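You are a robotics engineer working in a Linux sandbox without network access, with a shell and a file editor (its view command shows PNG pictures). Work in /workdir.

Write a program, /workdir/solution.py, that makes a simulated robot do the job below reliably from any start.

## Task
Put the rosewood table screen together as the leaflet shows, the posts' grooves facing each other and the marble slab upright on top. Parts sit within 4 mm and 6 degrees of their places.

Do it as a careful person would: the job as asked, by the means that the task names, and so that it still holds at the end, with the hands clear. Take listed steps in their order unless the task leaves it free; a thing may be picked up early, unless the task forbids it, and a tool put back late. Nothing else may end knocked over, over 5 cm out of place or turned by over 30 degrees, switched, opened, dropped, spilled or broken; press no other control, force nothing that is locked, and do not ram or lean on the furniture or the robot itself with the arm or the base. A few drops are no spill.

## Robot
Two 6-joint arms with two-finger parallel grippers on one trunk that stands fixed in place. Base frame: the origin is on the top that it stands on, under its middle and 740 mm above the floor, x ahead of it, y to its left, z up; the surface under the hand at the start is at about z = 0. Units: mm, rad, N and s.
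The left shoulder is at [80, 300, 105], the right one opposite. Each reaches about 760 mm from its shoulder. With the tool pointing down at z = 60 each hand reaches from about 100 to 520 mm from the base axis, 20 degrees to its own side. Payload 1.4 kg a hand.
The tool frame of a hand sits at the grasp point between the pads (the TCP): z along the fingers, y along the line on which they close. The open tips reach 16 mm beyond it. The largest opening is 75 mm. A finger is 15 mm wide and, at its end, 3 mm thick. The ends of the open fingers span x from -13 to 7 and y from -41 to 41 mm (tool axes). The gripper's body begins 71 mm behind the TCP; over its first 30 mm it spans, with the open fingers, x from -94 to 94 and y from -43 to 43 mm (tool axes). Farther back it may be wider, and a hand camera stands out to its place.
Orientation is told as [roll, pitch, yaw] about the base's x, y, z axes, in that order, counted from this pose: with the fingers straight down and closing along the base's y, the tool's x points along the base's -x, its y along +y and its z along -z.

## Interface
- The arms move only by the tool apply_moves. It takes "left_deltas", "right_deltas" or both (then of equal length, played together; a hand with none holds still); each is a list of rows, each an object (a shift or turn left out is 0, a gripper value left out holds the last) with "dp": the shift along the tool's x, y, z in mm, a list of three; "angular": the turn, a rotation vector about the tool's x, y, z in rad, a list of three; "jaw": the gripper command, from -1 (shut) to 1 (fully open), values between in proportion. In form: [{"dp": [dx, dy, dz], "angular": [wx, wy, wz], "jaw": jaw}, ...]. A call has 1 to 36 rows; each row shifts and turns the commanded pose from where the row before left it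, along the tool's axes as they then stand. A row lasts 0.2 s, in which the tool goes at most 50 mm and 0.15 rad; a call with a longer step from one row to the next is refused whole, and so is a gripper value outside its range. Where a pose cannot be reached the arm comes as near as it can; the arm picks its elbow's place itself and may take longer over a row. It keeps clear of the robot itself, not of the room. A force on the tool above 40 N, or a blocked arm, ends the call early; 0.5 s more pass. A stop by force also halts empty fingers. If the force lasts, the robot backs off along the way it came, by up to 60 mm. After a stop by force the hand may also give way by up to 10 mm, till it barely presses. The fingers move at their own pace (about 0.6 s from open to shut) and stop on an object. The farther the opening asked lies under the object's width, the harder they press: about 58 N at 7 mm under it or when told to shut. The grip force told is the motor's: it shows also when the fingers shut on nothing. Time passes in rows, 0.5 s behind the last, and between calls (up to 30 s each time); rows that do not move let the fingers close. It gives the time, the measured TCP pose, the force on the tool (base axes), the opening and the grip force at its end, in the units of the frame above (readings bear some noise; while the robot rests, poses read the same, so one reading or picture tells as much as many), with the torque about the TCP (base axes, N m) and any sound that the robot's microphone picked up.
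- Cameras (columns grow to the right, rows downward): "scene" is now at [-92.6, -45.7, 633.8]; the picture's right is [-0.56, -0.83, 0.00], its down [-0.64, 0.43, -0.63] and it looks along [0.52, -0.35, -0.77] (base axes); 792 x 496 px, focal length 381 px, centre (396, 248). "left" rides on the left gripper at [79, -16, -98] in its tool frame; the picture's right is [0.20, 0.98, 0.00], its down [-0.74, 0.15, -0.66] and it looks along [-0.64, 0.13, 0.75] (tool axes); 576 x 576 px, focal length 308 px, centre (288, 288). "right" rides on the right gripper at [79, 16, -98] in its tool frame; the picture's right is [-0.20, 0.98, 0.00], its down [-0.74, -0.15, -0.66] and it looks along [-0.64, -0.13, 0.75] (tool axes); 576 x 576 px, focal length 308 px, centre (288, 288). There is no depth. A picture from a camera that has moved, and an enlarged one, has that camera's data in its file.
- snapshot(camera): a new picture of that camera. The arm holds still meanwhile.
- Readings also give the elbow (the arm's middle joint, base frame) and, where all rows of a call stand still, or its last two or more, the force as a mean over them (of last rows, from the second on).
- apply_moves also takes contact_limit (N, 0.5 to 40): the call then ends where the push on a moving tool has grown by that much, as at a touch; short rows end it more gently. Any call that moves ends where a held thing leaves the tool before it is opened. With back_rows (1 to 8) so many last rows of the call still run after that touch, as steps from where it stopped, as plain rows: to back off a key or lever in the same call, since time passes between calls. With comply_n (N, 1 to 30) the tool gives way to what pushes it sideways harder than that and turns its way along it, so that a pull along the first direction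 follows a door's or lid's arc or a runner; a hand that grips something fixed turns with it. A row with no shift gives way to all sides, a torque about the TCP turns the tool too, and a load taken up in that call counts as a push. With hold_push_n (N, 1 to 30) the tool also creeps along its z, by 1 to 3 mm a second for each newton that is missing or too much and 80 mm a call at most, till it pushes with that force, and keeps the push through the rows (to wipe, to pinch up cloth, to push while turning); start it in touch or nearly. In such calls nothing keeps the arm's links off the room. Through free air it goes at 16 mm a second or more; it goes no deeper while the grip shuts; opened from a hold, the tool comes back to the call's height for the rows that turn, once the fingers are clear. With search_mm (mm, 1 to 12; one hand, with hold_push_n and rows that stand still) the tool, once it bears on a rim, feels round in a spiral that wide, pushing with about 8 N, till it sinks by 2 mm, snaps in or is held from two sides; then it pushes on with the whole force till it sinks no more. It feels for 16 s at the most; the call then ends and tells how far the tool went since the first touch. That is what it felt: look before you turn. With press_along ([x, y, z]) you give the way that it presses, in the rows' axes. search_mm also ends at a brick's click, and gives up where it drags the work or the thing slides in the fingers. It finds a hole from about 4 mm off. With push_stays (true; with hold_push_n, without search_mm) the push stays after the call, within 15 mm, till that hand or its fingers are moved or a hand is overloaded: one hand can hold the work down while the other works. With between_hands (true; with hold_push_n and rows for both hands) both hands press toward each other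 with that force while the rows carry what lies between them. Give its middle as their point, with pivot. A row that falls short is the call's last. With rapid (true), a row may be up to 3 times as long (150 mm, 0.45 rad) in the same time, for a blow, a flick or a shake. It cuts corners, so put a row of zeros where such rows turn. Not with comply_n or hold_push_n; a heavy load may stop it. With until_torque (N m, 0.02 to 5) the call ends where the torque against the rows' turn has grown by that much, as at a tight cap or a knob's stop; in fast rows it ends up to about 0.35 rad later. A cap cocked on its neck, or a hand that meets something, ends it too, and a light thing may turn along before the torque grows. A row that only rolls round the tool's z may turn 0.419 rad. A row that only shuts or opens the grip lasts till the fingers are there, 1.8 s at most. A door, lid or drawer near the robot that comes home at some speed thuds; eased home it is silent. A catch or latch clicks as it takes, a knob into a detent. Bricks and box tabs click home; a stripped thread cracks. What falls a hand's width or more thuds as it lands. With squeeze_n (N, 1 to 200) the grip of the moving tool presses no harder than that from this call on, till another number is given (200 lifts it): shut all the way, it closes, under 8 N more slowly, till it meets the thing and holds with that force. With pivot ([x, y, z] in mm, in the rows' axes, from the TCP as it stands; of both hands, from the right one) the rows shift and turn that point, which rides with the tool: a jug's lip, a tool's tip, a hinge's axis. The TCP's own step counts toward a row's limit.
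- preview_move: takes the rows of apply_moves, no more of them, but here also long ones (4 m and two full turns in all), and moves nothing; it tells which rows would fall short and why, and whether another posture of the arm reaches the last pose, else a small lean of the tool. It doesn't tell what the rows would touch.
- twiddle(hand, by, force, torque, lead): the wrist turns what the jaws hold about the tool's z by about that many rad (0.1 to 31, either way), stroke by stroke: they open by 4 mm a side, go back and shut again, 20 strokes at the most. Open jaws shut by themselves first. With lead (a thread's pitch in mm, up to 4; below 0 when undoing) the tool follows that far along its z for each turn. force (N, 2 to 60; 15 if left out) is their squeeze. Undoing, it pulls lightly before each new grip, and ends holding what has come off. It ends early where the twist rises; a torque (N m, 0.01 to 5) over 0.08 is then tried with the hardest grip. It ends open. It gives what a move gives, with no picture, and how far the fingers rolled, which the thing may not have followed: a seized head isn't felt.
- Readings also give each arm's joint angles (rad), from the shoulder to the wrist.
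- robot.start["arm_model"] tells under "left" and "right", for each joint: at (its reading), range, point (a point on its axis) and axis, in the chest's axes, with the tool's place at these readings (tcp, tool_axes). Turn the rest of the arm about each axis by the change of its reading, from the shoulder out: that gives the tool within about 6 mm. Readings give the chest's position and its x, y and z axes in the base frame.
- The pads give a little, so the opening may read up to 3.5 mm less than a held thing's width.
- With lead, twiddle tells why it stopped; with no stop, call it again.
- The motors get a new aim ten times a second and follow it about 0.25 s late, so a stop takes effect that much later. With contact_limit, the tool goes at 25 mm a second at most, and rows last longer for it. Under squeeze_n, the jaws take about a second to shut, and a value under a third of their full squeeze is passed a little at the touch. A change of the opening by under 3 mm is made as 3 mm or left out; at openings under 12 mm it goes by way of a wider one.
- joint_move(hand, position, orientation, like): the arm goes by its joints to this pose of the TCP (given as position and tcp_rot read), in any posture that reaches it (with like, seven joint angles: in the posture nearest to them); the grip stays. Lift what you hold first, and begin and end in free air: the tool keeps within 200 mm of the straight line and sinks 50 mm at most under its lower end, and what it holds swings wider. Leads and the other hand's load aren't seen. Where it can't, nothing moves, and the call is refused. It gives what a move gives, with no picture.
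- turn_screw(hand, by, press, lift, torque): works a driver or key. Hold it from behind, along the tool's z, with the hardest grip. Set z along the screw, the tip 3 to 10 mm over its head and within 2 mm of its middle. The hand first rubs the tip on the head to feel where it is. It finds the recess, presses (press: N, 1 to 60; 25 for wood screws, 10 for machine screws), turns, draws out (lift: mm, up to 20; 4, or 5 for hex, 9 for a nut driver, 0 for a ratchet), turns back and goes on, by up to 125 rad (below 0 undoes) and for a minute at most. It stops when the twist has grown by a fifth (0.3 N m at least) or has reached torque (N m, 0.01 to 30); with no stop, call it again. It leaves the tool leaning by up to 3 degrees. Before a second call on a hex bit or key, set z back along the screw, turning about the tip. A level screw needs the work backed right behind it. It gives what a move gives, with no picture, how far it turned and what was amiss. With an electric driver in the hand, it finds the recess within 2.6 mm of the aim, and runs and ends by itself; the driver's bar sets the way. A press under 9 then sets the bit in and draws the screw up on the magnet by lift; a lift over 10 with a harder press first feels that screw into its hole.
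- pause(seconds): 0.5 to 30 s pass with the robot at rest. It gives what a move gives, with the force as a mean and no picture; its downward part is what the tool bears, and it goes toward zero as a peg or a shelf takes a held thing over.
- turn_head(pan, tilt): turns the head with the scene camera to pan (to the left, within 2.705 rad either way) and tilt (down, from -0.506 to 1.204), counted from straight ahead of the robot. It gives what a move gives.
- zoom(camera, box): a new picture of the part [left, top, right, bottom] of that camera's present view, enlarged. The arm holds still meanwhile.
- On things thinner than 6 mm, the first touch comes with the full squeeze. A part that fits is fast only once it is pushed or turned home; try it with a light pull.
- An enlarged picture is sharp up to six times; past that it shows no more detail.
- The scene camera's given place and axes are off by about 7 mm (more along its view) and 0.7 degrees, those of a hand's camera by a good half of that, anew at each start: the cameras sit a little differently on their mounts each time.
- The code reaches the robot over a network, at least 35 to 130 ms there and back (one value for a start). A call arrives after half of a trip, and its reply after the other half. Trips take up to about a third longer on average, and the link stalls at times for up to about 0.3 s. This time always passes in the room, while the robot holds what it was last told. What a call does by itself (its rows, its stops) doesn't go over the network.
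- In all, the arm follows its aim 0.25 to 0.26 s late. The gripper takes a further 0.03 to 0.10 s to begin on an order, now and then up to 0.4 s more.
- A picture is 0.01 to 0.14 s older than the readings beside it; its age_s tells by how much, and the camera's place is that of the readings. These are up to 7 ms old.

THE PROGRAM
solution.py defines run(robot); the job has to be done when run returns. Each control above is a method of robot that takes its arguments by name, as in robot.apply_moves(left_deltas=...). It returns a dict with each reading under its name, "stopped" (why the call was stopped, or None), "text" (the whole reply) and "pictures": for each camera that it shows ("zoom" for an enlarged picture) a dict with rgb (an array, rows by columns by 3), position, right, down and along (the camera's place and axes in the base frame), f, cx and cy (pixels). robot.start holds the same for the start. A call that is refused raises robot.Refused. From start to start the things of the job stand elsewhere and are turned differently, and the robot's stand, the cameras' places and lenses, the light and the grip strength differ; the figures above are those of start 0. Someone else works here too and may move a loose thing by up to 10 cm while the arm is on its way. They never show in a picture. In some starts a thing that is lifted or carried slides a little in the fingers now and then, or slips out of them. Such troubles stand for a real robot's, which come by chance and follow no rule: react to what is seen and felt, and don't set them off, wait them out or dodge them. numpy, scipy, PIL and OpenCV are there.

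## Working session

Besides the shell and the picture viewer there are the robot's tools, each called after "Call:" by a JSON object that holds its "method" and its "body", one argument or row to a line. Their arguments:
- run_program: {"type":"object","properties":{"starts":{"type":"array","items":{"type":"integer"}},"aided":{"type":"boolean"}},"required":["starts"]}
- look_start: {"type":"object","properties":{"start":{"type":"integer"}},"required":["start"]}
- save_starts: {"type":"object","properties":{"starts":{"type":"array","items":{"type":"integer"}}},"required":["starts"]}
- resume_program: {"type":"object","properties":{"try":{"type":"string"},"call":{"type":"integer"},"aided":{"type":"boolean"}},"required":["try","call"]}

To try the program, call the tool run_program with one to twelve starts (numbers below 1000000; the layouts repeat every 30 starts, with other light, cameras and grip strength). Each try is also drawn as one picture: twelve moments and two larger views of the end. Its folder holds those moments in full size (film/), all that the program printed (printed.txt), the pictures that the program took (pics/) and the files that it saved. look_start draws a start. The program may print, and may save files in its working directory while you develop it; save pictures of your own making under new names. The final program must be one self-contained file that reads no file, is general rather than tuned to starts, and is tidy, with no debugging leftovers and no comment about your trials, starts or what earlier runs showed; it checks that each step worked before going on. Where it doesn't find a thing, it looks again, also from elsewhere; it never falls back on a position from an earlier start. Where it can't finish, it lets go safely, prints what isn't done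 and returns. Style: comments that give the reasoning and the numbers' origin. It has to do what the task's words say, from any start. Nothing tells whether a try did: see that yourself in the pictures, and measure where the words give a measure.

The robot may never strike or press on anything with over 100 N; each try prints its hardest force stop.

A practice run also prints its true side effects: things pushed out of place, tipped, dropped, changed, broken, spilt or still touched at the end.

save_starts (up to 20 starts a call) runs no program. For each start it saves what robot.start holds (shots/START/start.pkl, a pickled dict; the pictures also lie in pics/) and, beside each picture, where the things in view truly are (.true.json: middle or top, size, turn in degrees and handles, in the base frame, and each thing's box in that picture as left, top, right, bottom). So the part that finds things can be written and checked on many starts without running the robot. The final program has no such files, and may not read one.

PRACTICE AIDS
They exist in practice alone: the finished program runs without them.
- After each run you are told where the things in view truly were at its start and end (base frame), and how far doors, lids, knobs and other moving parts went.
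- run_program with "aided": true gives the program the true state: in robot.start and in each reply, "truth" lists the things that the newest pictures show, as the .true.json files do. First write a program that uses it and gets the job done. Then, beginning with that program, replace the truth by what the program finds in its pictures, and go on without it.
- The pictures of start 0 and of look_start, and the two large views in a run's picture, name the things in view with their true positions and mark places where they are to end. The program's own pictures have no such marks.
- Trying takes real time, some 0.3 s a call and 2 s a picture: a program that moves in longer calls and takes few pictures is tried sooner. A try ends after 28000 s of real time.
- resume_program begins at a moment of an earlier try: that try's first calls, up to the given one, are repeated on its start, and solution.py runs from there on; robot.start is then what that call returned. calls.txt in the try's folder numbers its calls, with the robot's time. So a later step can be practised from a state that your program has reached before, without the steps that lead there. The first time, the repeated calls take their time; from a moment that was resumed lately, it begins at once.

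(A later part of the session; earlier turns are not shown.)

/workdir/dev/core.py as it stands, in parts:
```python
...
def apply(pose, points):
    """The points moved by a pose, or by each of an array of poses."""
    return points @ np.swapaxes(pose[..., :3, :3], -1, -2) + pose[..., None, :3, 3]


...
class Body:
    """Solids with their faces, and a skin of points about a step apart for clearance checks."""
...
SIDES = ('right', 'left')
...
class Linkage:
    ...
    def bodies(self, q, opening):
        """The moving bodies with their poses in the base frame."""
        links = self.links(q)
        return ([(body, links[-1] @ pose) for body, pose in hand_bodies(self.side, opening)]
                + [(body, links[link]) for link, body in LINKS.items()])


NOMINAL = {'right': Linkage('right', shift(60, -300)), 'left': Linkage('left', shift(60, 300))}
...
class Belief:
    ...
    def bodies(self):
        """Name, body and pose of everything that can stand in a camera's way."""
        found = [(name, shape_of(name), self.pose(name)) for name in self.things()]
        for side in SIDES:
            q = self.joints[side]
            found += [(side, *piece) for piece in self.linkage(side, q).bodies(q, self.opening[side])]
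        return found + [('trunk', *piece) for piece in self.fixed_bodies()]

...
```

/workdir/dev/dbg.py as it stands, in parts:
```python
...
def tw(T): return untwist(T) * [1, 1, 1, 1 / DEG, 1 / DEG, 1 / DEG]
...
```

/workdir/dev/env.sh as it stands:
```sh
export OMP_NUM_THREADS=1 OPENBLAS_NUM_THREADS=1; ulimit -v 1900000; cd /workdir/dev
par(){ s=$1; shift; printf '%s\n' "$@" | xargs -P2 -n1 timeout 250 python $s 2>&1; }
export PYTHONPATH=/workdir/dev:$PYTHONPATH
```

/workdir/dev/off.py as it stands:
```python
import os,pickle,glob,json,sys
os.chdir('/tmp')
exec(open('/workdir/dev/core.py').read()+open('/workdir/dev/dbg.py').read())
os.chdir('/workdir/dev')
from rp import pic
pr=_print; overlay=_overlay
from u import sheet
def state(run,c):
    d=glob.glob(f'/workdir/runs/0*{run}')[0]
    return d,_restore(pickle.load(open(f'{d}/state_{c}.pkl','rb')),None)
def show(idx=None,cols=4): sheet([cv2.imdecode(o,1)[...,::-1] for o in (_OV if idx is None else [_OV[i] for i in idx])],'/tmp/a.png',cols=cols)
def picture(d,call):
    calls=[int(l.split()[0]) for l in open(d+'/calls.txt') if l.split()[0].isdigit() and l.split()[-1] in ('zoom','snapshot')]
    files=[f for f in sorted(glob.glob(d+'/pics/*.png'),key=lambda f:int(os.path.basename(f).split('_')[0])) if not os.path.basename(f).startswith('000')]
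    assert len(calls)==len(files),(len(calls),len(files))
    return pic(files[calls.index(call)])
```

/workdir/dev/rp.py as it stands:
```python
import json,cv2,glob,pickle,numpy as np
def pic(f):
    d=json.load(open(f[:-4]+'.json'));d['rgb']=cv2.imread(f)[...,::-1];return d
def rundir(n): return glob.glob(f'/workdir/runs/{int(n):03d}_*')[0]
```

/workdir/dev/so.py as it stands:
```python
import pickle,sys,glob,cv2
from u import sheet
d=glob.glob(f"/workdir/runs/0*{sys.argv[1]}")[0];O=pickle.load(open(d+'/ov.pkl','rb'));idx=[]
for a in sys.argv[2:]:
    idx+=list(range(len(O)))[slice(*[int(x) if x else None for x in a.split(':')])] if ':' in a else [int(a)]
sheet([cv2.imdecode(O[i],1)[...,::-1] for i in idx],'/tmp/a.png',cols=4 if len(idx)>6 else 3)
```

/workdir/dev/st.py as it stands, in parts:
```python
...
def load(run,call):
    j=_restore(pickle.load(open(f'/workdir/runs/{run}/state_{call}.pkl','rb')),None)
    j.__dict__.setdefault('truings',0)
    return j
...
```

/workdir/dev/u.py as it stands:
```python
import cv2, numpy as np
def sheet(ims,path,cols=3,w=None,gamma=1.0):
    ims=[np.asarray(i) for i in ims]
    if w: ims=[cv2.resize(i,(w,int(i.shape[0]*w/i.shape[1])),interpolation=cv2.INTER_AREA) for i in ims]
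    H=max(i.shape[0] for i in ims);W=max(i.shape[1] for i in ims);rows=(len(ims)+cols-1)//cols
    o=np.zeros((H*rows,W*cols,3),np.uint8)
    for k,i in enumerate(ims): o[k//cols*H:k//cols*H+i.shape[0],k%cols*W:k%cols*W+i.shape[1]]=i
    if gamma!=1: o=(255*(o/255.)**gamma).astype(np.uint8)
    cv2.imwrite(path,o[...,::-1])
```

Call:
{"method": "run_program", "body": {
  "starts": [107,116,118,109,97,106]
}}

```text
start 107: the program ran to its end; ended at 873 s after 572 calls; force stops 0; side effects: none; picture: runs/039_start107/film.png
truly, at the start (base frame, mm): screen stand middle [252.0, -267.0, 14.0], turned -5.0 degrees; grooved post middle [209.0, -461.0, 9.0], turned 70.0 degrees; grooved post middle [288.0, -456.0, 9.0], turned 91.0 degrees; carved bracket middle [101.0, -17.0, 46.0], turned -156.0 degrees; carved bracket middle [117.0, -54.0, 46.0], turned -156.0 degrees; carved bracket middle [133.0, -90.0, 46.0], turned -156.0 degrees; carved bracket middle [149.0, -127.0, 46.0], turned -156.0 degrees; carved panel middle [169.0, -53.0, 25.0], turned -66.0 degrees; cross rail middle [444.0, -474.0, 8.0], turned -22.0 degrees; marble slab middle [211.0, -34.0, 89.0], turned -66.0 degrees; small block middle [378.0, 275.0, 11.0], turned 10.0 degrees; large cap block middle [413.0, 360.0, 18.0], turned -82.0 degrees; small block middle [388.0, 210.0, 11.0], turned -76.0 degrees; small block middle [306.0, 307.0, 11.0], turned -87.0 degrees; leaflet middle [504.0, -139.0, 133.0], turned -95.0 degrees; small block middle [306.0, 239.0, 11.0], turned -99.0 degrees
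truly, at the end (base frame, mm): screen stand middle [302.0, -369.0, 14.0], turned 16.0 degrees; grooved post middle [377.0, -348.0, 82.0], turned -164.0 degrees; grooved post middle [226.0, -391.0, 82.0], turned 16.0 degrees; carved bracket middle [385.0, -376.0, 53.0], turned -74.0 degrees; carved bracket middle [235.0, -418.0, 53.0], turned -74.0 degrees; carved bracket middle [219.0, -363.0, 53.0], turned 106.0 degrees; carved bracket middle [369.0, -320.0, 53.0], turned 106.0 degrees; carved panel middle [302.0, -369.0, 47.0], turned -164.0 degrees; cross rail middle [301.0, -370.0, 74.0], turned 16.0 degrees; marble slab middle [302.0, -369.0, 164.0], turned -164.0 degrees; small block middle [306.0, 307.0, 11.0], turned -87.0 degrees; small block middle [238.0, 307.0, 11.0], turned 5.0 degrees; small block middle [306.0, 239.0, 11.0], turned -99.0 degrees; small block middle [306.0, 375.0, 11.0], turned -6.0 degrees; small block middle [238.0, 239.0, 11.0], turned -102.0 degrees; small block middle [238.0, 375.0, 11.0], turned -83.0 degrees
c572 The screen is put together.
sdr> sdr> p2r p1r> sdr> p1r p1r b1r b2r b3r> b3r b4l> b4l> b4r* plr rlr sbr
end calls 572 pics 157 real 945s sim 872s

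start 116: the program ran to its end; ended at 894 s after 571 calls; force stops 0; side effects: none; picture: runs/039_start116/film.png
truly, at the start (base frame, mm): screen stand middle [186.0, -96.0, 14.0], turned -163.0 degrees; grooved post middle [161.0, -315.0, 9.0], turned 67.0 degrees; grooved post middle [301.0, -298.0, 9.0], turned 97.0 degrees; carved bracket middle [204.0, 213.0, 46.0], turned 164.0 degrees; carved bracket middle [193.0, 175.0, 46.0], turned 164.0 degrees; carved bracket middle [182.0, 136.0, 46.0], turned 164.0 degrees; carved bracket middle [171.0, 98.0, 46.0], turned 164.0 degrees; carved panel middle [233.0, 142.0, 25.0], turned -106.0 degrees; cross rail middle [353.0, -109.0, 8.0], turned -76.0 degrees; marble slab middle [278.0, 129.0, 89.0], turned -106.0 degrees; small block middle [338.0, 360.0, 11.0], turned -76.0 degrees; small block middle [328.0, 425.0, 11.0], turned 10.0 degrees; leaflet middle [538.0, -167.0, 133.0], turned -91.0 degrees; small block middle [256.0, 389.0, 11.0], turned -99.0 degrees; large cap block middle [363.0, 510.0, 18.0], turned -82.0 degrees; slotted holder middle [230.0, 143.0, 11.0], turned -106.0 degrees
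truly, at the end (base frame, mm): screen stand middle [239.0, -74.0, 14.0], turned -103.0 degrees; grooved post middle [221.0, -150.0, 82.0], turned 77.0 degrees; grooved post middle [257.0, 2.0, 82.0], turned -104.0 degrees; carved bracket middle [285.0, -5.0, 53.0], turned -13.0 degrees; carved bracket middle [249.0, -157.0, 53.0], turned -13.0 degrees; carved bracket middle [193.0, -143.0, 53.0], turned 167.0 degrees; carved bracket middle [228.0, 9.0, 53.0], turned 167.0 degrees; carved panel middle [239.0, -75.0, 47.0], turned -103.0 degrees; cross rail middle [239.0, -74.0, 74.0], turned -103.0 degrees; marble slab middle [239.0, -73.0, 164.0], turned -104.0 degrees; small block middle [338.0, 360.0, 11.0], turned -76.0 degrees; small block middle [256.0, 389.0, 11.0], turned -99.0 degrees; small block middle [328.0, 425.0, 11.0], turned 10.0 degrees; small block middle [188.0, 389.0, 11.0], turned -102.0 degrees; small block middle [256.0, 457.0, 11.0], turned -87.0 degrees; slotted holder middle [230.0, 143.0, 11.0], turned -106.0 degrees
c571 The screen is put together.
sdr> sdr> p1r p2r> p2r p2r b1l b1l b2l* b3l> b3r b4l> b4r plr rlr sbr
end calls 571 pics 153 real 970s sim 892s

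start 118: the program ran to its end; ended at 944 s after 574 calls; force stops 0; side effects: none; picture: runs/039_start118/film.png
truly, at the start (base frame, mm): screen stand middle [367.0, -204.0, 14.0], turned -67.0 degrees; grooved post middle [141.0, -373.0, 9.0], turned 85.0 degrees; grooved post middle [226.0, -451.0, 9.0], turned 68.0 degrees; carved bracket middle [170.0, 69.0, 46.0], turned -164.0 degrees; carved bracket middle [181.0, 31.0, 46.0], turned -164.0 degrees; carved bracket middle [192.0, -8.0, 46.0], turned -164.0 degrees; carved bracket middle [203.0, -46.0, 46.0], turned -164.0 degrees; carved panel middle [233.0, 25.0, 25.0], turned -74.0 degrees; cross rail middle [355.0, -430.0, 8.0], turned 94.0 degrees; marble slab middle [277.0, 37.0, 89.0], turned -74.0 degrees; small block middle [378.0, 275.0, 11.0], turned 10.0 degrees; large cap block middle [413.0, 360.0, 18.0], turned -82.0 degrees; small block middle [388.0, 210.0, 11.0], turned -76.0 degrees; small block middle [306.0, 307.0, 11.0], turned -87.0 degrees; small block middle [306.0, 239.0, 11.0], turned -99.0 degrees; small block middle [306.0, 375.0, 11.0], turned -6.0 degrees
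truly, at the end (base frame, mm): screen stand middle [359.0, -163.0, 14.0], turned 179.0 degrees; grooved post middle [276.0, -162.0, 82.0], turned -1.0 degrees; grooved post middle [442.0, -164.0, 82.0], turned 179.0 degrees; carved bracket middle [437.0, -135.0, 53.0], turned 91.0 degrees; carved bracket middle [281.0, -133.0, 53.0], turned 89.0 degrees; carved bracket middle [280.0, -191.0, 53.0], turned -91.0 degrees; carved bracket middle [436.0, -193.0, 53.0], turned -91.0 degrees; carved panel middle [356.0, -162.0, 57.0], turned -180.0 degrees; cross rail middle [359.0, -164.0, 84.0], turned 179.0 degrees; marble slab middle [278.0, 37.0, 89.0], turned -74.0 degrees; small block middle [306.0, 307.0, 11.0], turned -87.0 degrees; small block middle [238.0, 307.0, 11.0], turned 5.0 degrees; small block middle [306.0, 239.0, 11.0], turned -99.0 degrees; small block middle [306.0, 375.0, 11.0], turned -6.0 degrees; small block middle [238.0, 239.0, 11.0], turned -102.0 degrees; small block middle [238.0, 375.0, 11.0], turned -83.0 degrees
c566 Trouble: no way is found to go on.
c570 Trouble: no way is found to go on.
c572 Trouble: no way is found to go on.
c574 Trouble: no way is found to go on.
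EXC SystemError('max troubles')
sdr> sdr> p1r p1r* p2r> p2r p2r b1r b2r b3l b3r> b3r b4r> b4l* plr** rlr None None None None
end calls 574 pics 158 real 1060s sim 915s

start 109: the program ran to its end; ended at 720 s after 481 calls; force stops 0; side effects: none; picture: runs/039_start109/film.png
truly, at the start (base frame, mm): screen stand middle [228.0, -339.0, 14.0], turned -103.0 degrees; grooved post middle [220.0, -556.0, 9.0], turned 84.0 degrees; grooved post middle [280.0, -549.0, 9.0], turned 91.0 degrees; carved bracket middle [252.0, -4.0, 46.0], turned 166.0 degrees; carved bracket middle [242.0, -43.0, 46.0], turned 166.0 degrees; carved bracket middle [233.0, -82.0, 46.0], turned 166.0 degrees; carved bracket middle [223.0, -121.0, 46.0], turned 166.0 degrees; carved panel middle [284.0, -74.0, 25.0], turned -104.0 degrees; cross rail middle [323.0, -578.0, 8.0], turned -90.0 degrees; marble slab middle [329.0, -86.0, 89.0], turned -104.0 degrees; large cap block middle [413.0, 260.0, 18.0], turned -82.0 degrees; small block middle [306.0, 275.0, 11.0], turned -6.0 degrees; column plinth middle [328.0, 400.0, 69.0], turned -90.0 degrees; small block middle [378.0, 175.0, 11.0], turned 10.0 degrees; small block middle [306.0, 207.0, 11.0], turned -87.0 degrees; small block middle [238.0, 275.0, 11.0], turned -83.0 degrees
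truly, at the end (base frame, mm): screen stand middle [272.0, -420.0, 14.0], turned -1.0 degrees; grooved post middle [194.0, -417.0, 82.0], turned -1.0 degrees; grooved post middle [350.0, -422.0, 82.0], turned 179.0 degrees; carved bracket middle [194.0, -447.0, 53.0], turned -90.0 degrees; carved bracket middle [195.0, -389.0, 53.0], turned 89.0 degrees; carved bracket middle [351.0, -392.0, 53.0], turned 89.0 degrees; carved panel middle [273.0, -420.0, 47.0], turned 179.0 degrees; cross rail middle [272.0, -420.0, 74.0], turned -2.0 degrees; marble slab middle [273.0, -420.0, 164.0], turned 178.0 degrees; column plinth middle [328.0, 400.0, 69.0], turned -90.0 degrees; small block middle [306.0, 275.0, 11.0], turned -6.0 degrees; small block middle [238.0, 275.0, 11.0], turned -83.0 degrees; small block middle [306.0, 207.0, 11.0], turned -87.0 degrees; small block middle [238.0, 207.0, 11.0], turned 5.0 degrees; large cap block middle [413.0, 260.0, 18.0], turned -82.0 degrees; small block middle [378.0, 175.0, 11.0], turned 10.0 degrees
c481 The screen is put together.
p1r> sdr> p2r* p1r> p1r p1r b1r b2r b3r* b4r plr rlr sbr
end calls 481 pics 137 real 808s sim 720s

start 97: the program ran to its end; ended at 883 s after 554 calls; force stops 0; side effects: none; picture: runs/039_start97/film.png
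truly, at the start (base frame, mm): screen stand middle [276.0, -239.0, 14.0], turned 75.0 degrees; grooved post middle [172.0, -434.0, 9.0], turned 95.0 degrees; grooved post middle [274.0, -437.0, 9.0], turned 78.0 degrees; carved bracket middle [146.0, 56.0, 46.0], turned -163.0 degrees; carved bracket middle [157.0, 17.0, 46.0], turned -163.0 degrees; carved bracket middle [169.0, -21.0, 46.0], turned -163.0 degrees; carved bracket middle [180.0, -59.0, 46.0], turned -163.0 degrees; carved panel middle [209.0, 12.0, 25.0], turned -73.0 degrees; cross rail middle [376.0, -465.0, 8.0], turned 63.0 degrees; marble slab middle [253.0, 25.0, 89.0], turned -73.0 degrees; small block middle [378.0, 275.0, 11.0], turned 10.0 degrees; large cap block middle [413.0, 360.0, 18.0], turned -82.0 degrees; small block middle [388.0, 210.0, 11.0], turned -76.0 degrees; small block middle [306.0, 307.0, 11.0], turned -87.0 degrees; small block middle [306.0, 239.0, 11.0], turned -99.0 degrees; small block middle [306.0, 375.0, 11.0], turned -6.0 degrees
truly, at the end (base frame, mm): screen stand middle [362.0, -238.0, 14.0], turned -14.0 degrees; grooved post middle [286.0, -219.0, 82.0], turned -14.0 degrees; grooved post middle [438.0, -257.0, 82.0], turned 168.0 degrees; carved bracket middle [53.0, -109.0, 4.0], turned -69.0 degrees; carved bracket middle [293.0, -191.0, 53.0], turned 76.0 degrees; carved bracket middle [279.0, -247.0, 53.0], turned -103.0 degrees; carved bracket middle [431.0, -285.0, 53.0], turned -104.0 degrees; carved panel middle [209.0, 12.0, 25.0], turned -73.0 degrees; cross rail middle [376.0, -465.0, 8.0], turned 63.0 degrees; marble slab middle [253.0, 25.0, 89.0], turned -73.0 degrees; small block middle [306.0, 307.0, 11.0], turned -87.0 degrees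; small block middle [238.0, 307.0, 11.0], turned 5.0 degrees; small block middle [306.0, 239.0, 11.0], turned -99.0 degrees; small block middle [306.0, 375.0, 11.0], turned -6.0 degrees; small block middle [238.0, 239.0, 11.0], turned -102.0 degrees; small block middle [238.0, 375.0, 11.0], turned -83.0 degrees
c125 Trouble: the right arm was stopped in row 9 (right hand): the held thing left the tool; the commanded pose is now the measured one.
c146 Trouble: no way is found to go on.
c501 Trouble: the bracket4 is not where it was.
c552 Trouble: no way is found to go on.
EXC SystemError('max troubles')
sdr> sdr> p1r* p2r> None p2r p2r b1r b2r> b2r b3l> b3l> b3r b4l> None
end calls 554 pics 198 real 977s sim 882s

start 106: the program ran to its end; ended at 1177 s after 736 calls; force stops 0; side effects: none; picture: runs/039_start106/film.png
truly, at the start (base frame, mm): screen stand middle [229.0, -207.0, 14.0], turned -101.0 degrees; grooved post middle [178.0, -415.0, 9.0], turned 63.0 degrees; grooved post middle [284.0, -418.0, 9.0], turned 114.0 degrees; carved bracket middle [262.0, 73.0, 46.0], turned -147.0 degrees; carved bracket middle [283.0, 39.0, 46.0], turned -147.0 degrees; carved bracket middle [305.0, 5.0, 46.0], turned -147.0 degrees; carved bracket middle [326.0, -28.0, 46.0], turned -147.0 degrees; carved panel middle [334.0, 48.0, 25.0], turned -57.0 degrees; cross rail middle [391.0, -548.0, 8.0], turned -119.0 degrees; marble slab middle [373.0, 73.0, 89.0], turned -57.0 degrees; small block middle [378.0, 275.0, 11.0], turned 10.0 degrees; large cap block middle [413.0, 360.0, 18.0], turned -82.0 degrees; small block middle [388.0, 210.0, 11.0], turned -76.0 degrees; small block middle [306.0, 307.0, 11.0], turned -87.0 degrees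; small block middle [306.0, 239.0, 11.0], turned -99.0 degrees; small block middle [306.0, 375.0, 11.0], turned -6.0 degrees
truly, at the end (base frame, mm): screen stand middle [303.0, -198.0, 14.0], turned -13.0 degrees; grooved post middle [224.0, -182.0, 82.0], turned -13.0 degrees; grooved post middle [379.0, -216.0, 82.0], turned 167.0 degrees; carved bracket middle [385.0, -188.0, 53.0], turned 78.0 degrees; carved bracket middle [234.0, -152.0, 53.0], turned 77.0 degrees; carved bracket middle [372.0, -245.0, 53.0], turned -103.0 degrees; carved bracket middle [221.0, -210.0, 53.0], turned -103.0 degrees; cross rail middle [302.0, -199.0, 74.0], turned -13.0 degrees; marble slab middle [373.0, 76.0, 89.0], turned -60.0 degrees; small block middle [306.0, 307.0, 11.0], turned -87.0 degrees; small block middle [238.0, 307.0, 11.0], turned 5.0 degrees; small block middle [306.0, 239.0, 11.0], turned -99.0 degrees; small block middle [306.0, 375.0, 11.0], turned -6.0 degrees; small block middle [238.0, 239.0, 11.0], turned -102.0 degrees; small block middle [378.0, 275.0, 11.0], turned 10.0 degrees; large cap block middle [413.0, 360.0, 18.0], turned -82.0 degrees
0 mm and 0.017 rad)']
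c506 The slab does not go home.
SHORT 533 ['left hand out of reach, approached as far as the arm can: row 3 (row 3: the arm would meet the other arm; short by 7.0 mm and 0.017 rad)']
SHORT 535 ['left hand out of reach, approached as far as the arm can: row 3 (row 3: the arm would meet the other arm; short by 5.0 mm and 0.017 rad)']
c543 The slab does not go home.
c570 Trouble: the slab had to be put back.
SHORT 612 ['left hand out of reach, approached as far as the arm can: row 1 (row 1: the arm would meet the other arm; short by 5.0 mm and 0.017 rad)']
SHORT 613 ['left hand out of reach, approached as far as the arm can: row 1 (row 1: the arm would meet the other arm; short by 7.0 mm and 0.017 rad)']
SHORT 614 ['left hand out of reach, approached as far as the arm can: row 1 (row 1: the arm would meet the other arm; short by 6.0 mm and 0.017 rad)']
SHORT 615 ['left hand out of reach, approached as far as the arm can: row 1 (row 1: the arm would meet the other arm; short by 6.0 mm and 0.017 rad)']
c616 The slab does not go home.
SHORT 628 ['left hand out of reach, approached as far as the arm can: row 1 (row 1: the arm would meet the other arm; short by 3.0 mm and 0.0 rad)']
c634 Trouble: the left arm is held back.
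c662 Trouble: the slab had to be put back.
SHORT 686 ['left hand out of reach, approached as far as the arm can: row 15 (row 15: the arm would meet the other arm; short by 4.0 mm and 0.0 rad)']
SHORT 693 ['left hand out of reach, approached as far as the arm can: row 6 (row 6: the arm would meet the other arm; short by 3.0 mm and 0.0 rad)']
SHORT 694 ['left hand out of reach, approached as far as the arm can: row 1 (row 1: the arm would meet the other arm; short by 18.0 mm and 0.035 rad)']
c694 Trouble: the left arm is held back.
SHORT 704 ['left hand out of reach, approached as far as the arm can: row 2 (row 2: the arm would meet the other arm; short by 3.0 mm and 0.017 rad)']
SHORT 705 ['left hand out of reach, approached as far as the arm can: row 1 (row 1: the arm would meet the other arm; short by 26.0 mm and 0.087 rad)']
SHORT 706 ['left hand out of reach, approached as far as the arm can: row 1 (row 1: the arm would meet the other arm; short by 19.0 mm and 0.07 rad)']
c707 Trouble: the left arm is held back.
c733 Trouble: the slab had to be put back.
EXC SystemError('max troubles')
sdr> sdr> sdr> p1r* p2r p2r b1r* b2r b3l b3l* b4l* plr rlr sbl***************** sbl**** sbl*
end calls 736 pics 218 real 1280s sim 1177s
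```

```bash
cd /workdir/dev; . ./env.sh; cat ../src/c_body.py
```

```text
# ---------------------------------------------------------------------------------------------
# The robot's body.  Link lengths and joint ranges are those of robot.start["arm_model"]; the
# angles here are counted as yaw, shoulder, elbow, wrist pitch, wrist side and roll.
# ---------------------------------------------------------------------------------------------

SIDES = ('right', 'left')
WIDEST = 75.0
JOINT_LOW = np.array([-2.58, -1.536, 0.035, -1.536, -1.536, -2.059])
JOINT_HIGH = np.array([2.58, 2.059, 3.054, 1.536, 1.536, 2.059])
JOINT_AXES = (Z, Y, Y, Y, X, Z)
SHOULDER, UPPER_ARM, FOREARM, WRIST_DROP = (20.0, 105.0), 264.0, (245.0, 60.0), 74.0
WRIST_TO_TCP = np.array([44.0, 0, 166.25])
PARKED = np.array([0, -0.35, 1.4, 1.4, 0, 0])    # drawn in, with the hand 300 mm up
FINGERS_DOWN = turn(Y, np.pi)    # the tool's orientation at roll, pitch and yaw 0


class Linkage:
    """An arm's kinematics, given where its base stands and what its joint readings are off by.

    Joint readings `q` and poses may also be arrays of them.
    """

    def __init__(self, side, base, offsets=0.0):
        self.side, self.base, self.offsets = side, base, offsets

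    def links(self, q):
        """Poses of turret, upper arm, forearm, the three wrist links and the tool."""
        q = q + self.offsets
        turret = self.base @ turn(Z, q[..., 0])
        upper = turret @ shift(SHOULDER[0], 0, SHOULDER[1]) @ turn(Y, q[..., 1])
        fore = upper @ shift(z=UPPER_ARM) @ turn(Y, q[..., 2] - np.pi / 2)
        pitch = fore @ shift(FOREARM[0], 0, FOREARM[1]) @ turn(Y, q[..., 3] - np.pi / 2)
        sway = pitch @ shift(z=-WRIST_DROP) @ turn(X, q[..., 4])
        roll = sway @ turn(Z, q[..., 5])
        return turret, upper, fore, pitch, sway, roll, roll @ FINGERS_DOWN @ shift(*WRIST_TO_TCP)

    def tool(self, q):
        return self.links(q)[-1]

    def joints(self, pose):
        """Joint readings for a pose of the tool; NaN where it is too near or too far."""
        pose = inverse(self.base) @ pose
        rotation = pose[..., :3, :3]
        x, y, z = np.moveaxis(pose[..., :3, 3] - rotation @ WRIST_TO_TCP, -1, 0)
        yaw = np.arctan2(y, x)
        cos, sin = np.cos(yaw)[..., None], np.sin(yaw)[..., None]
        outward = cos * rotation[..., 0, :] + sin * rotation[..., 1, :]
        sideways = cos * rotation[..., 1, :] - sin * rotation[..., 0, :]
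        sway = np.arcsin(np.clip(sideways[..., 2], -1, 1))
        pitch = np.arctan2(-outward[..., 2], -rotation[..., 2, 2])
        roll = np.arctan2(-sideways[..., 0], sideways[..., 1])
        out = np.hypot(x, y) - SHOULDER[0] + WRIST_DROP * np.sin(pitch)
        up = z - SHOULDER[1] + WRIST_DROP * np.cos(pitch)
        fore, span = np.hypot(*FOREARM), np.hypot(out, up)
        # Nearly stretched, or with the wrist close to the turret's axis, the arm is hard to steer.
        span = np.where((span < 0.985 * (UPPER_ARM + fore)) & (np.hypot(x, y) > 110), span, np.nan)
        at_shoulder = np.clip((UPPER_ARM ** 2 + span ** 2 - fore ** 2) / (2 * UPPER_ARM * span), -1, 1)
        at_elbow = np.clip((UPPER_ARM ** 2 + fore ** 2 - span ** 2) / (2 * UPPER_ARM * fore), -1, 1)
        shoulder = np.arctan2(out, up) - np.arccos(at_shoulder)
        elbow = np.pi - np.arccos(at_elbow) + np.arctan2(FOREARM[1], FOREARM[0])
        return np.stack([yaw, shoulder, elbow, pitch + np.pi - shoulder - elbow, sway, roll], -1) - self.offsets

    def between(self, start, goal, step, angle=0.12):
        """Joints from start (left out) to goal, so close that the tool keeps to step and angle."""
        tools = self.tool(np.linspace(start, goal, 11))
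        gaps = np.array([gap(a, b) for a, b in zip(tools, tools[1:])])
        return np.linspace(start, goal, int(10 * (gaps / [step, angle]).max()) + 2)[1:]

    def guarded(self, q, margin):
        """For each row of q, whether the hand comes within the margin of where the robot holds it back.

        The robot keeps it off its own body, going by the readings.  The sizes are fitted to some
        300 poses at which preview_move begins to refuse, and are good to about 5 mm.
        """
        nominal = NOMINAL[self.side]
        near = (q[:, 2] > 2.1) | (q[:, 0] * np.sign(nominal.base[1, 3]) < -1.0)    # folded, or turned inward
        links = nominal.links(q[near])
        hand = apply(links[-1], hand_skin(self.side, 40)[::7])
        x, y, z = np.moveaxis((hand - links[1][:, None, :3, 3]) @ links[1][:, :3, :3], 2, 0)
        gaps = [(np.hypot(x, z) - 42, np.abs(y) - 38), (np.hypot(x, y) - 38, np.abs(z - 115) - 115)]    # upper arm
        x, y, z = np.moveaxis(hand - nominal.base[:3, 3], 2, 0)
        gaps += [(np.maximum(x - 40, np.abs(y) - 100), z - 57), (np.hypot(x, y) - 45, z - 75)]    # turret
        x, y, z = np.moveaxis(hand, 2, 0)
        gaps += [(np.hypot(x, y) - 54, z - 52), (np.hypot(x, y) - 36, z - 100)]    # trunk
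        near[near] = np.any([(np.maximum(*pair) < margin).any(1) for pair in gaps], 0)
        return near

    def bodies(self, q, opening):
        """The moving bodies with their poses in the base frame."""
        links = self.links(q)
        return ([(body, links[-1] @ pose) for body, pose in hand_bodies(self.side, opening)]
                + [(body, links[link]) for link, body in LINKS.items()])


NOMINAL = {'right': Linkage('right', shift(60, -300)), 'left': Linkage('left', shift(60, 300))}


def slack(q):
    """Angle to the nearest end of a joint's range; negative where the pose is out of reach."""
    return np.nan_to_num(np.minimum(q - JOINT_LOW, JOINT_HIGH - q).min(-1), nan=-1.0)


def leaning(azimuth, tilt, roll=0):
    """Tool whose fingers point down and, by the tilt, toward the azimuth (all in degrees).

    With roll 0 the camera is on the side opposite the azimuth: the low side, if tilt > 0.
    """
    return turn(Z, azimuth * DEG) @ turn(Y, -tilt * DEG) @ FINGERS_DOWN @ turn(Z, roll * DEG)


def finger_body(sign):
    """A finger in the tool frame, shut; from sections (z, x of the sloping back edge, thickness)."""
    pieces = (((17, -13, 3), (-10, -40, 9), (-28, -58, 16)),
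              ((-28, -58, 16), (-44, -80, 32), (-50, -95, 33), (-60, -95, 33)))
    return Body([np.vstack([box((back, 6), (0, sign * thick), [z]) for z, back, thick in sections])
                 for sections in pieces], 5)


def camera_body(y):
    stalk = np.vstack([box([-20], (-4, 4), (-121, -111)), box([84], (y - 5, y + 5), (-109, -99))])
    return Body([stalk, rod((85, -105), 14.5, Y, (y - 12, y + 12))], 6)


# Outlines of the hand and the links, measured in pictures and rounded outward.
FINGERS = {sign: finger_body(sign) for sign in (1, -1)}
PALM = Body([box((-95, 6), (-43, 43), (-75, -55)), box((-95, -70), (-14, 14), (-100, -75)),
             rod((-44, 0), 32, Z, (-190, -75))], 8)
CAMERAS = {'right': camera_body(17.5), 'left': camera_body(-17.5)}
TURRET = Body([rod((0, 0), 50, Z, (0, 140)), box((-32, 42), (-102, 102), (0, 8))], 30)
TRUNK = Body([rod((-5, 0), 58, Z, (0, 40)), rod((-15, 0), 45, Z, (0, 300))], 30)
LINKS = {1: Body([rod((0, 0), 38, Z, (-30, 230)), rod((0, UPPER_ARM), 44, Y, (-48, 48))], 25),
         2: Body([np.vstack([box((-25, 40), (-45, 45), (0, 80)), box([110], (-40, 40), (30, 90))]),
                  rod((0, FOREARM[1]), 34, X, (110, 280))], 25),
         3: Body([box((-38, 38), (-40, 40), (-74, 36)), rod((0, -WRIST_DROP), 37, X, (-40, 88))], 20)}


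def hand_bodies(side, opening):
    """The bodies of a hand with their poses in the tool frame."""
    return ([(finger, shift(y=sign * opening / 2)) for sign, finger in FINGERS.items()]
            + [(PALM, np.eye(4)), (CAMERAS[side], np.eye(4))])


@functools.lru_cache(None)
def hand_skin(side, opening):
    return np.vstack([apply(pose, body.skin) for body, pose in hand_bodies(side, opening)])
```

```bash
cd /workdir/dev; . ./env.sh; grep SHORT ../runs/039_start106/printed.txt | cut -c1-10,70-170 | head -5;  ./lg 39_start106 455 490 "fit|tops" | cut -c1-120; ls ../runs/039_start106/state* | tail -4
```

```text
SHORT 488  row 3 (row 3: the arm would meet the other arm; short by 6.0 mm and 0.017 rad)']
SHORT 490  row 2 (row 2: the arm would meet the other arm; short by 8.0 mm and 0.017 rad)']
SHORT 500  row 3 (row 3: the arm would meet the other arm; short by 3.0 mm and 0.0 rad)']
SHORT 504  row 2 (row 2: the arm would meet the other arm; short by 5.0 mm and 0.017 rad)']
SHORT 506  row 2 (row 2: the arm would meet the other arm; short by 10.0 mm and 0.017 rad)']
[455] jaw 30 -> 29.9
[459] line to [359.7 94.6 174.9] miss [0.5 0.3 -0.5] F [-0.8 -0.1 0.2] w 29.9
[461] line to [359.6 94.9 164.8] miss [0.5 0.8 -0.4] F [-1. -0.6 1.4] w 29.9
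[461] settled [0.5 0.8 -0.4] rot [-0.4 -0.1 0. ] F [-1. -0.6 1.4]
[462] line to [359.6 94.9 152.8] miss [0.2 0.9 0.7] F [0.4 0.1 1.6] w 29.9
[463] jaw 0.0 -> 13.5
[464] line to [358.2 93.7 177.4] miss [-0.6 0.2 -1.8] F [1.8 -1.3 -3.9] w 13.5
[465] line to [358.2 93.7 193.4] miss [0.9 0.7 -2.5] F [0.8 0.5 -4.9] w 13.5
[473] line to [277.4 -191.5 311.3] miss [2.8 0.8 -0.1] F [0.6 -5.6 -0.5] w 13.5
[476] line to [270.4 -189.4 307.8] miss [-1.2 -0.4 -1.2] F [1.9 -4.4 -1.2] w 13.5
[477] line to [270.4 -189.4 307.8] miss [2.6 1.7 -1. ] F [0.1 -4.4 -1.8] w 13.5
[478] line to [270.4 -189.4 307.8] miss [2.7 0.4 -0.9] F [0.5 -2.9 -1.5] w 13.5
[479] line to [270.4 -189.4 307.8] miss [-2.6 0.5 1.5] F [0.2 -5.7 -0.6] w 13.5
[479] settled [-2.8 0.1 1.5] rot [0.3 0. -0.2] F [0.2 -5.7 -0.6]
[483] line to [270.3 -189.6 307.7] miss [-2.2 -0.9 -1.1] F [-0.2 -4.8 -0.9] w 13.5
[484] line to [270.3 -189.6 307.7] miss [-1.3 -1.1 1.3] F [0.6 -4.5 -1.5] w 13.5
[485] line to [270.3 -189.6 307.7] miss [3.7 1.2 -0.1] F [0.2 -3. -1.9] w 13.5
[486] line to [270.3 -189.6 307.7] miss [2.9 0.5 1.2] F [0.3 -5.2 -0.3] w 13.5
[486] settled [2.8 -0.1 1.2] rot [-0.3 -0. -0.2] F [0.3 -5.2 -0.3]
[487] line to [270.3 -189.6 294.7] miss [2. 0.5 -5.6] F [-0.6 -5.6 0.3] w 13.5
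[488] ## SHORT 488 ['left hand out of reach, approached as far as the arm can: row 3 (row 3: the arm would meet the othe
[488] line to [270.3 -189.6 300.1] miss [-0.5 -0.9 0.5] F [-1.3 -0.1 -0.3] w 13.5
[488] ## rub 2.9 [2. 2.9 -5.4] -> [-0.4 -0.8 -4.9]
[489] line to [271.2 -192.4 299.6] miss [-2.7 1.5 -3.7] F [0.4 -5.4 -1. ] w 13.5
[490] ## SHORT 490 ['left hand out of reach, approached as far as the arm can: row 2 (row 2: the arm would meet the othe
[490] line to [271.2 -192.4 299.6] miss [0.3 -1.1 5. ] F [0.6 -4.9 -0.7] w 13.5
[490] ## rub 2.9 [0.4 -3.6 -4.9] -> [0.6 -5.6 -0.3]
../runs/039_start106/state_575.pkl
../runs/039_start106/state_62.pkl
../runs/039_start106/state_667.pkl
../runs/039_start106/state_80.pkl
```

```bash
cd /workdir/dev; . ./env.sh; cat > g1.py <<'EOF'
from off import *
from scipy.spatial import cKDTree
O=pickle.load(open('/workdir/runs/039_start106/obs.pkl','rb'))
d,j=state('39_start106',575); pr({s:tw(j.belief.local[s+' base']) for s in SIDES})
names=['f1','f2','palm','cam','upper','fore','wrist']
seen=set()
for o in O:
    if o['call'] in seen or not(478<o['call']<500 or 520<o['call']<540 or 600<o['call']<630 or 680<o['call']<706) or o['parent']!='left': continue
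    seen.add(o['call'])
    B={s:[apply(T,Body(b.solids,6).skin) for b,T in NOMINAL[s].bodies(o['joints'][s],14 if s=='left' else 75)] for s in SIDES}
    D=np.array([[cKDTree(r).query(l)[0].min() for r in B['right']] for l in B['left']]); a,b=np.unravel_index(D.argmin(),D.shape)
    pr(o['call'],'left',names[a],'right',names[b],D.min().round(1),o['joints']['left'].round(2).tolist())
pr(o['joints']['right'].round(2).tolist())
EOF
python g1.py
```

```text
{'right': array([  71.3, -303.1,   -3.2,   -0.2,   -0.8,   -0. ]), 'left': array([ 74.2, 300.8,  -3. ,  -0. ,  -0.8,  -0. ])}
481 left palm right upper 25.3 [-1.47, 0.42, 1.22, 0.09, 1.22, 0.25]
526 left palm right upper 22.5 [-1.48, 0.43, 1.22, 0.11, 1.22, 0.26]
604 left palm right upper 21.8 [-1.48, 0.42, 1.22, 0.11, 1.22, 0.25]
621 left wrist right upper 13.9 [-1.52, 0.38, 1.34, -0.2, 1.27, 0.11]
626 left palm right upper 27.6 [-1.46, 0.49, 1.0, 0.37, 1.19, 0.37]
629 left palm right upper 27.5 [-1.46, 0.49, 1.01, 0.36, 1.19, 0.37]
683 left palm right upper 376.8 [-0.33, -0.46, 2.52, -0.37, -0.68, -0.1]
688 left wrist right fore 29.1 [-1.45, 0.52, 0.92, 0.48, 1.17, 0.42]
691 left palm right upper 29.9 [-1.46, 0.5, 0.96, 0.36, 1.23, 0.39]
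699 left wrist right fore 28.7 [-1.45, 0.54, 0.9, 0.47, 1.2, 0.41]
702 left wrist right fore 28.2 [-1.45, 0.52, 0.95, 0.44, 1.2, 0.42]
[-1.08, -0.35, 1.4, 1.4, 0.0, 0.0]
```

```bash
cd /workdir/dev; . ./env.sh; grep -E "plan\(" ../runs/039_start118/log.txt | tail -7 | cut -c1-90; ./lg 39_start118 494 566 "settled" | cut -c1-105 | sed -E 's/ f [0-9]+ / /'; tail -3 ../runs/039_start118/calls.txt
```

```text
[446] ## c446 799s plan(0s) bracket4:l -> bracket1 tilt 55 drop 0
[481] ## c481 858s plan(0s) panel:r -> panel tilt 22 drop 8
[529] ## c529 937s plan(0s) rail:r -> rail tilt 30 drop 0
[566] ## c566 998s plan(14s) None
[570] ## c570 1020s plan(13s) None
[572] ## c572 1040s plan(13s) None
[574] ## c574 1060s plan(13s) None
[494] line to [233.5 3.4 71.3] miss [-0.2 1.1 1.4] F [1.4 0.7 -2. ] w 7.0
[495] line to [214.3 14. 104.8] miss [0.4 0.9 0.9] F [-0.8 -2.4 -3.3] w 7.0
[496] fit 197 c496 r panel True 0.52/0.51/0.51 sh0.44 [1.1 -0.1 0.6 -0.3 -0.3 0.1]
[497] fit 198 c497 s post2 True-MOVED 0.42/0.72/0.72 sh0.51 [0.5 1.6 -0. -0.2 0.2 -0.5]
[497] fit 199 c497 s stand True 0.29/0.31 sh0.24 [1. 0.9 0. 0. -0. -0.1]
[501] fit 200 c501 r post1 True 0.50/0.51/0.51 sh0.52 [-0. 0.6 -0. -0.2 -0. 0.3]
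[501] fit 201 c501 r post2 True 0.75/0.76/0.76 sh0.51 [-0.7 -1.1 -2.4 0.5 1. -0.2]
[501] fit 202 c501 r panel True 0.61/0.66/0.63 sh0.44 [0.1 0. 0.1 -0.1 -0.1 0.1]
[501] fit 203 c501 r stand True 0.52/0.55 sh0.38 [1.5 0.4 0.6 0.2 -0.2 0. ]
[502] line to [339.1 -161.9 204. ] miss [0.1 0.1 0.1] F [3.2 2.8 2. ] w 7.0
[503] fit 204 c503 r post1 True 0.53/0.56/0.56 sh0.44 [0. 0.3 -0. -0.1 -0. 0.3]
[503] fit 205 c503 r post2 True 0.73/0.73/0.73 sh0.60 [-0.4 -0.1 0.1 -0. -0. 0.2]
[503] fit 206 c503 r panel True 0.62/0.63/0.64 sh0.43 [0.1 0. 0. -0. -0.1 0. ]
[503] fit 207 c503 r stand True 0.54/0.55 sh0.36 [0.2 0.3 0.1 0.1 -0.1 0. ]
[503] tops [74. -0.3] [-72.8 -0.1]
[504] line to [340.2 -162.1 201.1] miss [0.4 0.1 -0.6] F [1.6 0.6 0.8] w 7.0
[507] fit 208 c507 s stand True 0.54/0.54 sh0.54 [0.2 0.3 0. 0. -0. 0. ]
[508] fit 209 c508 r post1 True 0.51/0.52/0.52 sh0.52 [-0.1 -0.6 0.1 -0. -0. 0.2]
[508] fit 210 c508 r post2 True 0.80/0.80/0.80 sh0.46 [-0.5 0.1 -0.2 -0. 0.1 0.1]
[508] fit 211 c508 r panel True 0.60/0.59/0.59 sh0.44 [0.1 0. 0. -0. -0.1 0. ]
[508] fit 212 c508 r stand True 0.56/0.57 sh0.36 [0.1 0.1 -0.1 0. -0. 0.1]
[508] tops [74. -0.3] [-72.8 -0. ]
[509] line to [340.1 -161.8 201.1] miss [0.9 0.8 -0.1] F [1.9 0.5 1.2] w 7.0
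[510] line to [340.1 -161.8 201.1] miss [-0.7 -1.9 -0.3] F [1.6 0.9 2. ] w 6.8
[511] line to [340.1 -161.8 201.1] miss [0.6 -0.4 0.5] F [2.1 1.7 2. ] w 6.8
[511] tops [74. -0.3] [-72.8 -0. ]
[512] line to [340.1 -161.8 188.1] miss [-0.2 1. -0.1] F [2. 1.8 0.3] w 6.8
[513] line to [334.5 -161.7 179.1] miss [-5.3 1.3 -5.6] F [1.5 1.1 3.7] w 6.8
[514] line to [334.5 -161.7 187.2] miss [2.3 2.2 1.4] F [2.1 3.7 2.5] w 6.8
[514] ## rub 3.0 [-6.1 1.5 -8. ] -> [2.6 1.8 -5.8]
[515] line to [333. -159.2 185. ] miss [-1.1 1.4 0.4] F [2.4 1.3 2.5] w 6.8
[516] line to [333. -159.2 185. ] miss [2.3 1.6 7.3] F [2.4 1.9 1. ] w 6.8
[516] ## rub 3.0 [1.1 4.4 -5.8] -> [3.4 1.7 4.8]
[517] line to [338. -159.3 172. ] miss [-0.1 0.5 0.8] F [-3. -1.2 -2.9] w 6.8
[518] line to [337.3 -159.2 157.5] miss [-0.4 1.1 -0.7] F [2.6 0.8 1.5] w 6.8
[519] line to [337.3 -159.2 143. ] miss [0.1 0.8 -0.7] F [1.4 1. 1.8] w 6.8
[520] line to [337.3 -159.2 128.5] miss [-0.4 1.6 -0.6] F [2.1 0.8 0.5] w 6.8
[521] line to [337.3 -159.2 114. ] miss [-0.1 1.3 -0.8] F [1.5 0.7 1.1] w 6.8
[522] line to [337.3 -159.2 99.5] miss [0.5 1.2 -1.6] F [-1.7 -0.2 2.2] w 6.8
[523] line to [337.3 -159.2 85. ] miss [-0. 1. -4.4] F [0. -0.7 3.9] w 6.8
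[524] line to [337.3 -159.2 70.5] miss [0.4 1.2 -10.1] F [-0.9 -0.4 9.6] w 6.8
[525] line to [336.8 -160.4 80.6] miss [-0.4 0.5 -0.6] F [-1.2 1.6 -1.1] w 6.8
[526] jaw 20 -> 19.9
[527] line to [336.8 -160.4 100.6] miss [-0.8 2.4 -0.1] F [-0.8 -0.5 -1.5] w 19.9
[528] line to [336.8 -160.4 128.6] miss [-0.2 1.5 1.6] F [-1.9 -1.1 -2.6] w 19.9
[529] fit 213 c529 r stand True 0.31/0.31 sh0.32 [0.8 -0.6 0.1 0. -0.1 -0.3]
[529] ## c529 937s plan(0s) rail:r -> rail tilt 30 drop 0
[530] jaw 34 -> 33.8
[534] fit 214 c534 r rail True 0.70/0.70 sh0.97 [1. -0.1 0.1 0. -0.1 -0.2]
[535] line to [357.1 -418.5 43. ] miss [0.3 -0.8 2.5] F [-3.3 -0.9 -0.1] w 33.8
[536] fit 215 c536 r rail True 0.61/0.61 sh1.00 [-0.3 0.4 0.1 0. -0. 0. ]
[537] line to [357.2 -418.3 33. ] miss [0.6 0.5 0.5] F [1.1 0.1 3. ] w 33.8
[538] line to [357.2 -418.3 21. ] miss [0.1 0.6 0.1] F [-0.1 -0.2 0.7] w 33.8
[539] jaw 0.0 -> 16.9
[540] line to [356.7 -419.7 45.5] miss [0.8 -0.8 1.3] F [0.1 -0.7 -2.8] w 16.9
[541] line to [356.7 -419.7 53.5] miss [1. -0.2 1. ] F [-1.2 1. -2.4] w 16.9
[542] fit 216 c542 r rail True 0.75/0.75/0.75 sh0.80 [0.3 -0.1 0.1 0.1 -0.2 0.1]
[543] fit 217 c543 s post1 True-MOVED 0.30/0.53/0.53 sh0.80 [-0.2 -0.3 1.5 0.4 -2.9 -0.1]
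[543] fit 218 c543 s post2 True-MOVED 0.52/0.71/0.70 sh0.74 [-0. -0. -2.6 0.3 -2.9 -0. ]
[543] fit 219 c543 s stand True 0.46/0.46 sh0.71 [-0.1 0.1 0. -0. -0. 0.1]
[547] fit 220 c547 r post1 True 0.55/0.56/0.56 sh0.23 [-0.1 0.4 -0. 0. -0. -0. ]
[547] fit 221 c547 r rail True 0.63/0.60/0.58 sh0.80 [-0. 0.1 -0.2 0.2 0. -0. ]
[547] fit 222 c547 r stand True 0.41/0.41 sh0.31 [-0.1 0.6 0.2 0.1 -0.1 0.1]
[548] line to [350. -161.5 186.6] miss [-0. 0.1 -0.9] F [2.2 0.2 0.3] w 16.9
[549] fit 223 c549 r post1 True 0.47/0.47/0.62 sh0.20 [0. 0.1 -0.1 -0. -0. 0. ]
[549] fit 224 c549 r post2 True 0.86/0.86/0.86 sh0.44 [-0. 0.2 1.4 -0.2 -0.4 -0. ]
[549] fit 225 c549 r rail True 0.71/0.65/0.63 sh0.80 [0.1 0. 0. 0. -0.1 0. ]
[549] fit 226 c549 r stand True 0.44/0.43 sh0.30 [0.2 0. -0.2 -0. 0. 0.1]
[549] tops [80.6 0.8] [-81.1 -0.3]
[550] line to [351.1 -161.3 184.4] miss [0.6 -0.5 0.6] F [1.9 1.7 1.4] w 16.9
[551] fit 227 c551 s rail True 0.91/0.92/0.92 sh0.10 [-0. -0.1 0. -0. 0. -0. ]
[551] fit 228 c551 s stand True 0.44/0.44 sh0.44 [0.1 -0.1 -0. 0. 0. -0.1]
[552] fit 229 c552 r post1 True-MOVED 0.24/0.46/0.67 sh0.17 [-0.2 1.2 9.2 0. -0.1 0.2]
[552] fit 230 c552 r post2 True 0.82/0.84/0.85 sh0.36 [-0.4 -0.4 0.3 -0. -0. 0. ]
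[552] fit 231 c552 r rail True 0.65/0.71/0.72 sh0.80 [0. 0. -0.2 0. -0. 0. ]
[552] fit 232 c552 r stand True 0.46/0.46 sh0.27 [0.4 -0.3 -0.2 -0. -0. -0. ]
[552] tops [81.3 0.1] [-81.2 -0.4]
[553] line to [351.5 -162. 184.6] miss [0.8 -0.1 -0.2] F [2.1 2.2 1.5] w 16.9
[553] tops [81.3 0.1] [-81.2 -0.4]
[554] line to [351.5 -162. 171.6] miss [-0.8 0.6 -1.2] F [1.6 1.4 0.3] w 16.9
[555] line to [347.1 -161.9 162.6] miss [-0.6 0.2 -1.3] F [1.4 -0.3 1. ] w 16.9
[556] line to [350.5 -162. 154.8] miss [-0.3 0.1 1.3] F [-0.3 0.2 -1.4] w 16.9
[557] line to [350.3 -161.8 140.5] miss [0.1 0.4 0.5] F [-1. 0.3 0.2] w 16.9
[558] line to [350.3 -161.8 126.3] miss [-0.2 0.6 -0.8] F [0.5 1.3 0.5] w 16.9
[559] line to [350.3 -161.8 112.1] miss [-1.2 1. 0.5] F [0. 0.4 1.4] w 16.9
[560] line to [350.3 -161.8 97.9] miss [-0.5 -0.1 -2.9] F [0.3 0.5 3.2] w 16.9
[561] line to [350.3 -161.8 83.7] miss [-1.4 0.6 -11. ] F [-2. 0.6 7.9] w 16.9
[562] line to [351.8 -162.4 94.6] miss [-0. 0.2 -0.1] F [0. 0.4 -1.7] w 16.9
[563] jaw 34 -> 33.8
[564] line to [351.8 -162.4 114.6] miss [-0.4 1.3 0.9] F [0.3 0.1 -1.5] w 33.8
[565] line to [351.8 -162.4 134.6] miss [-1.8 1.2 -0.3] F [1. 1.4 -0.3] w 33.8
[566] fit 233 c566 r stand True 0.35/0.38 sh0.29 [0.6 0.1 0.2 0.1 -0.1 -0.2]
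[566] fit 234 c566 r rail True-MOVED 0.21/0.45/0.63 sh0.25 [-0.5 -0.9 10.4 0.2 -0.1 -0.4]
[566] ## c566 998s plan(14s) None
[566] ## c566 Trouble: no way is found to go on.
572 929.8 s zoom
573 943.4 s zoom
574 943.8 s zoom
```

```bash
cd /workdir/dev; . ./env.sh; python so.py 38_start107 0 >/dev/null; python so.py 39_start118 198 205 213 217 218 219 235 236; ./lg 39_start118 567 570 "line" | cut -c1-105 | sed -E 's/ f [0-9]+ / /'
```

```text
[568] ## take stock
[569] fit 235 c569 s holder True 0.61/0.61 sh0.80 [-0.3 -0.9 -0.1 -0. -0. 0.1]
[570] fit 236 c570 s stand True 0.46/0.46 sh0.59 [-0.1 0.1 -0.1 -0. -0. 0.1]
[570] ## c570 1020s plan(13s) None
[570] ## c570 Trouble: no way is found to go on.
[570] ## take stock
```

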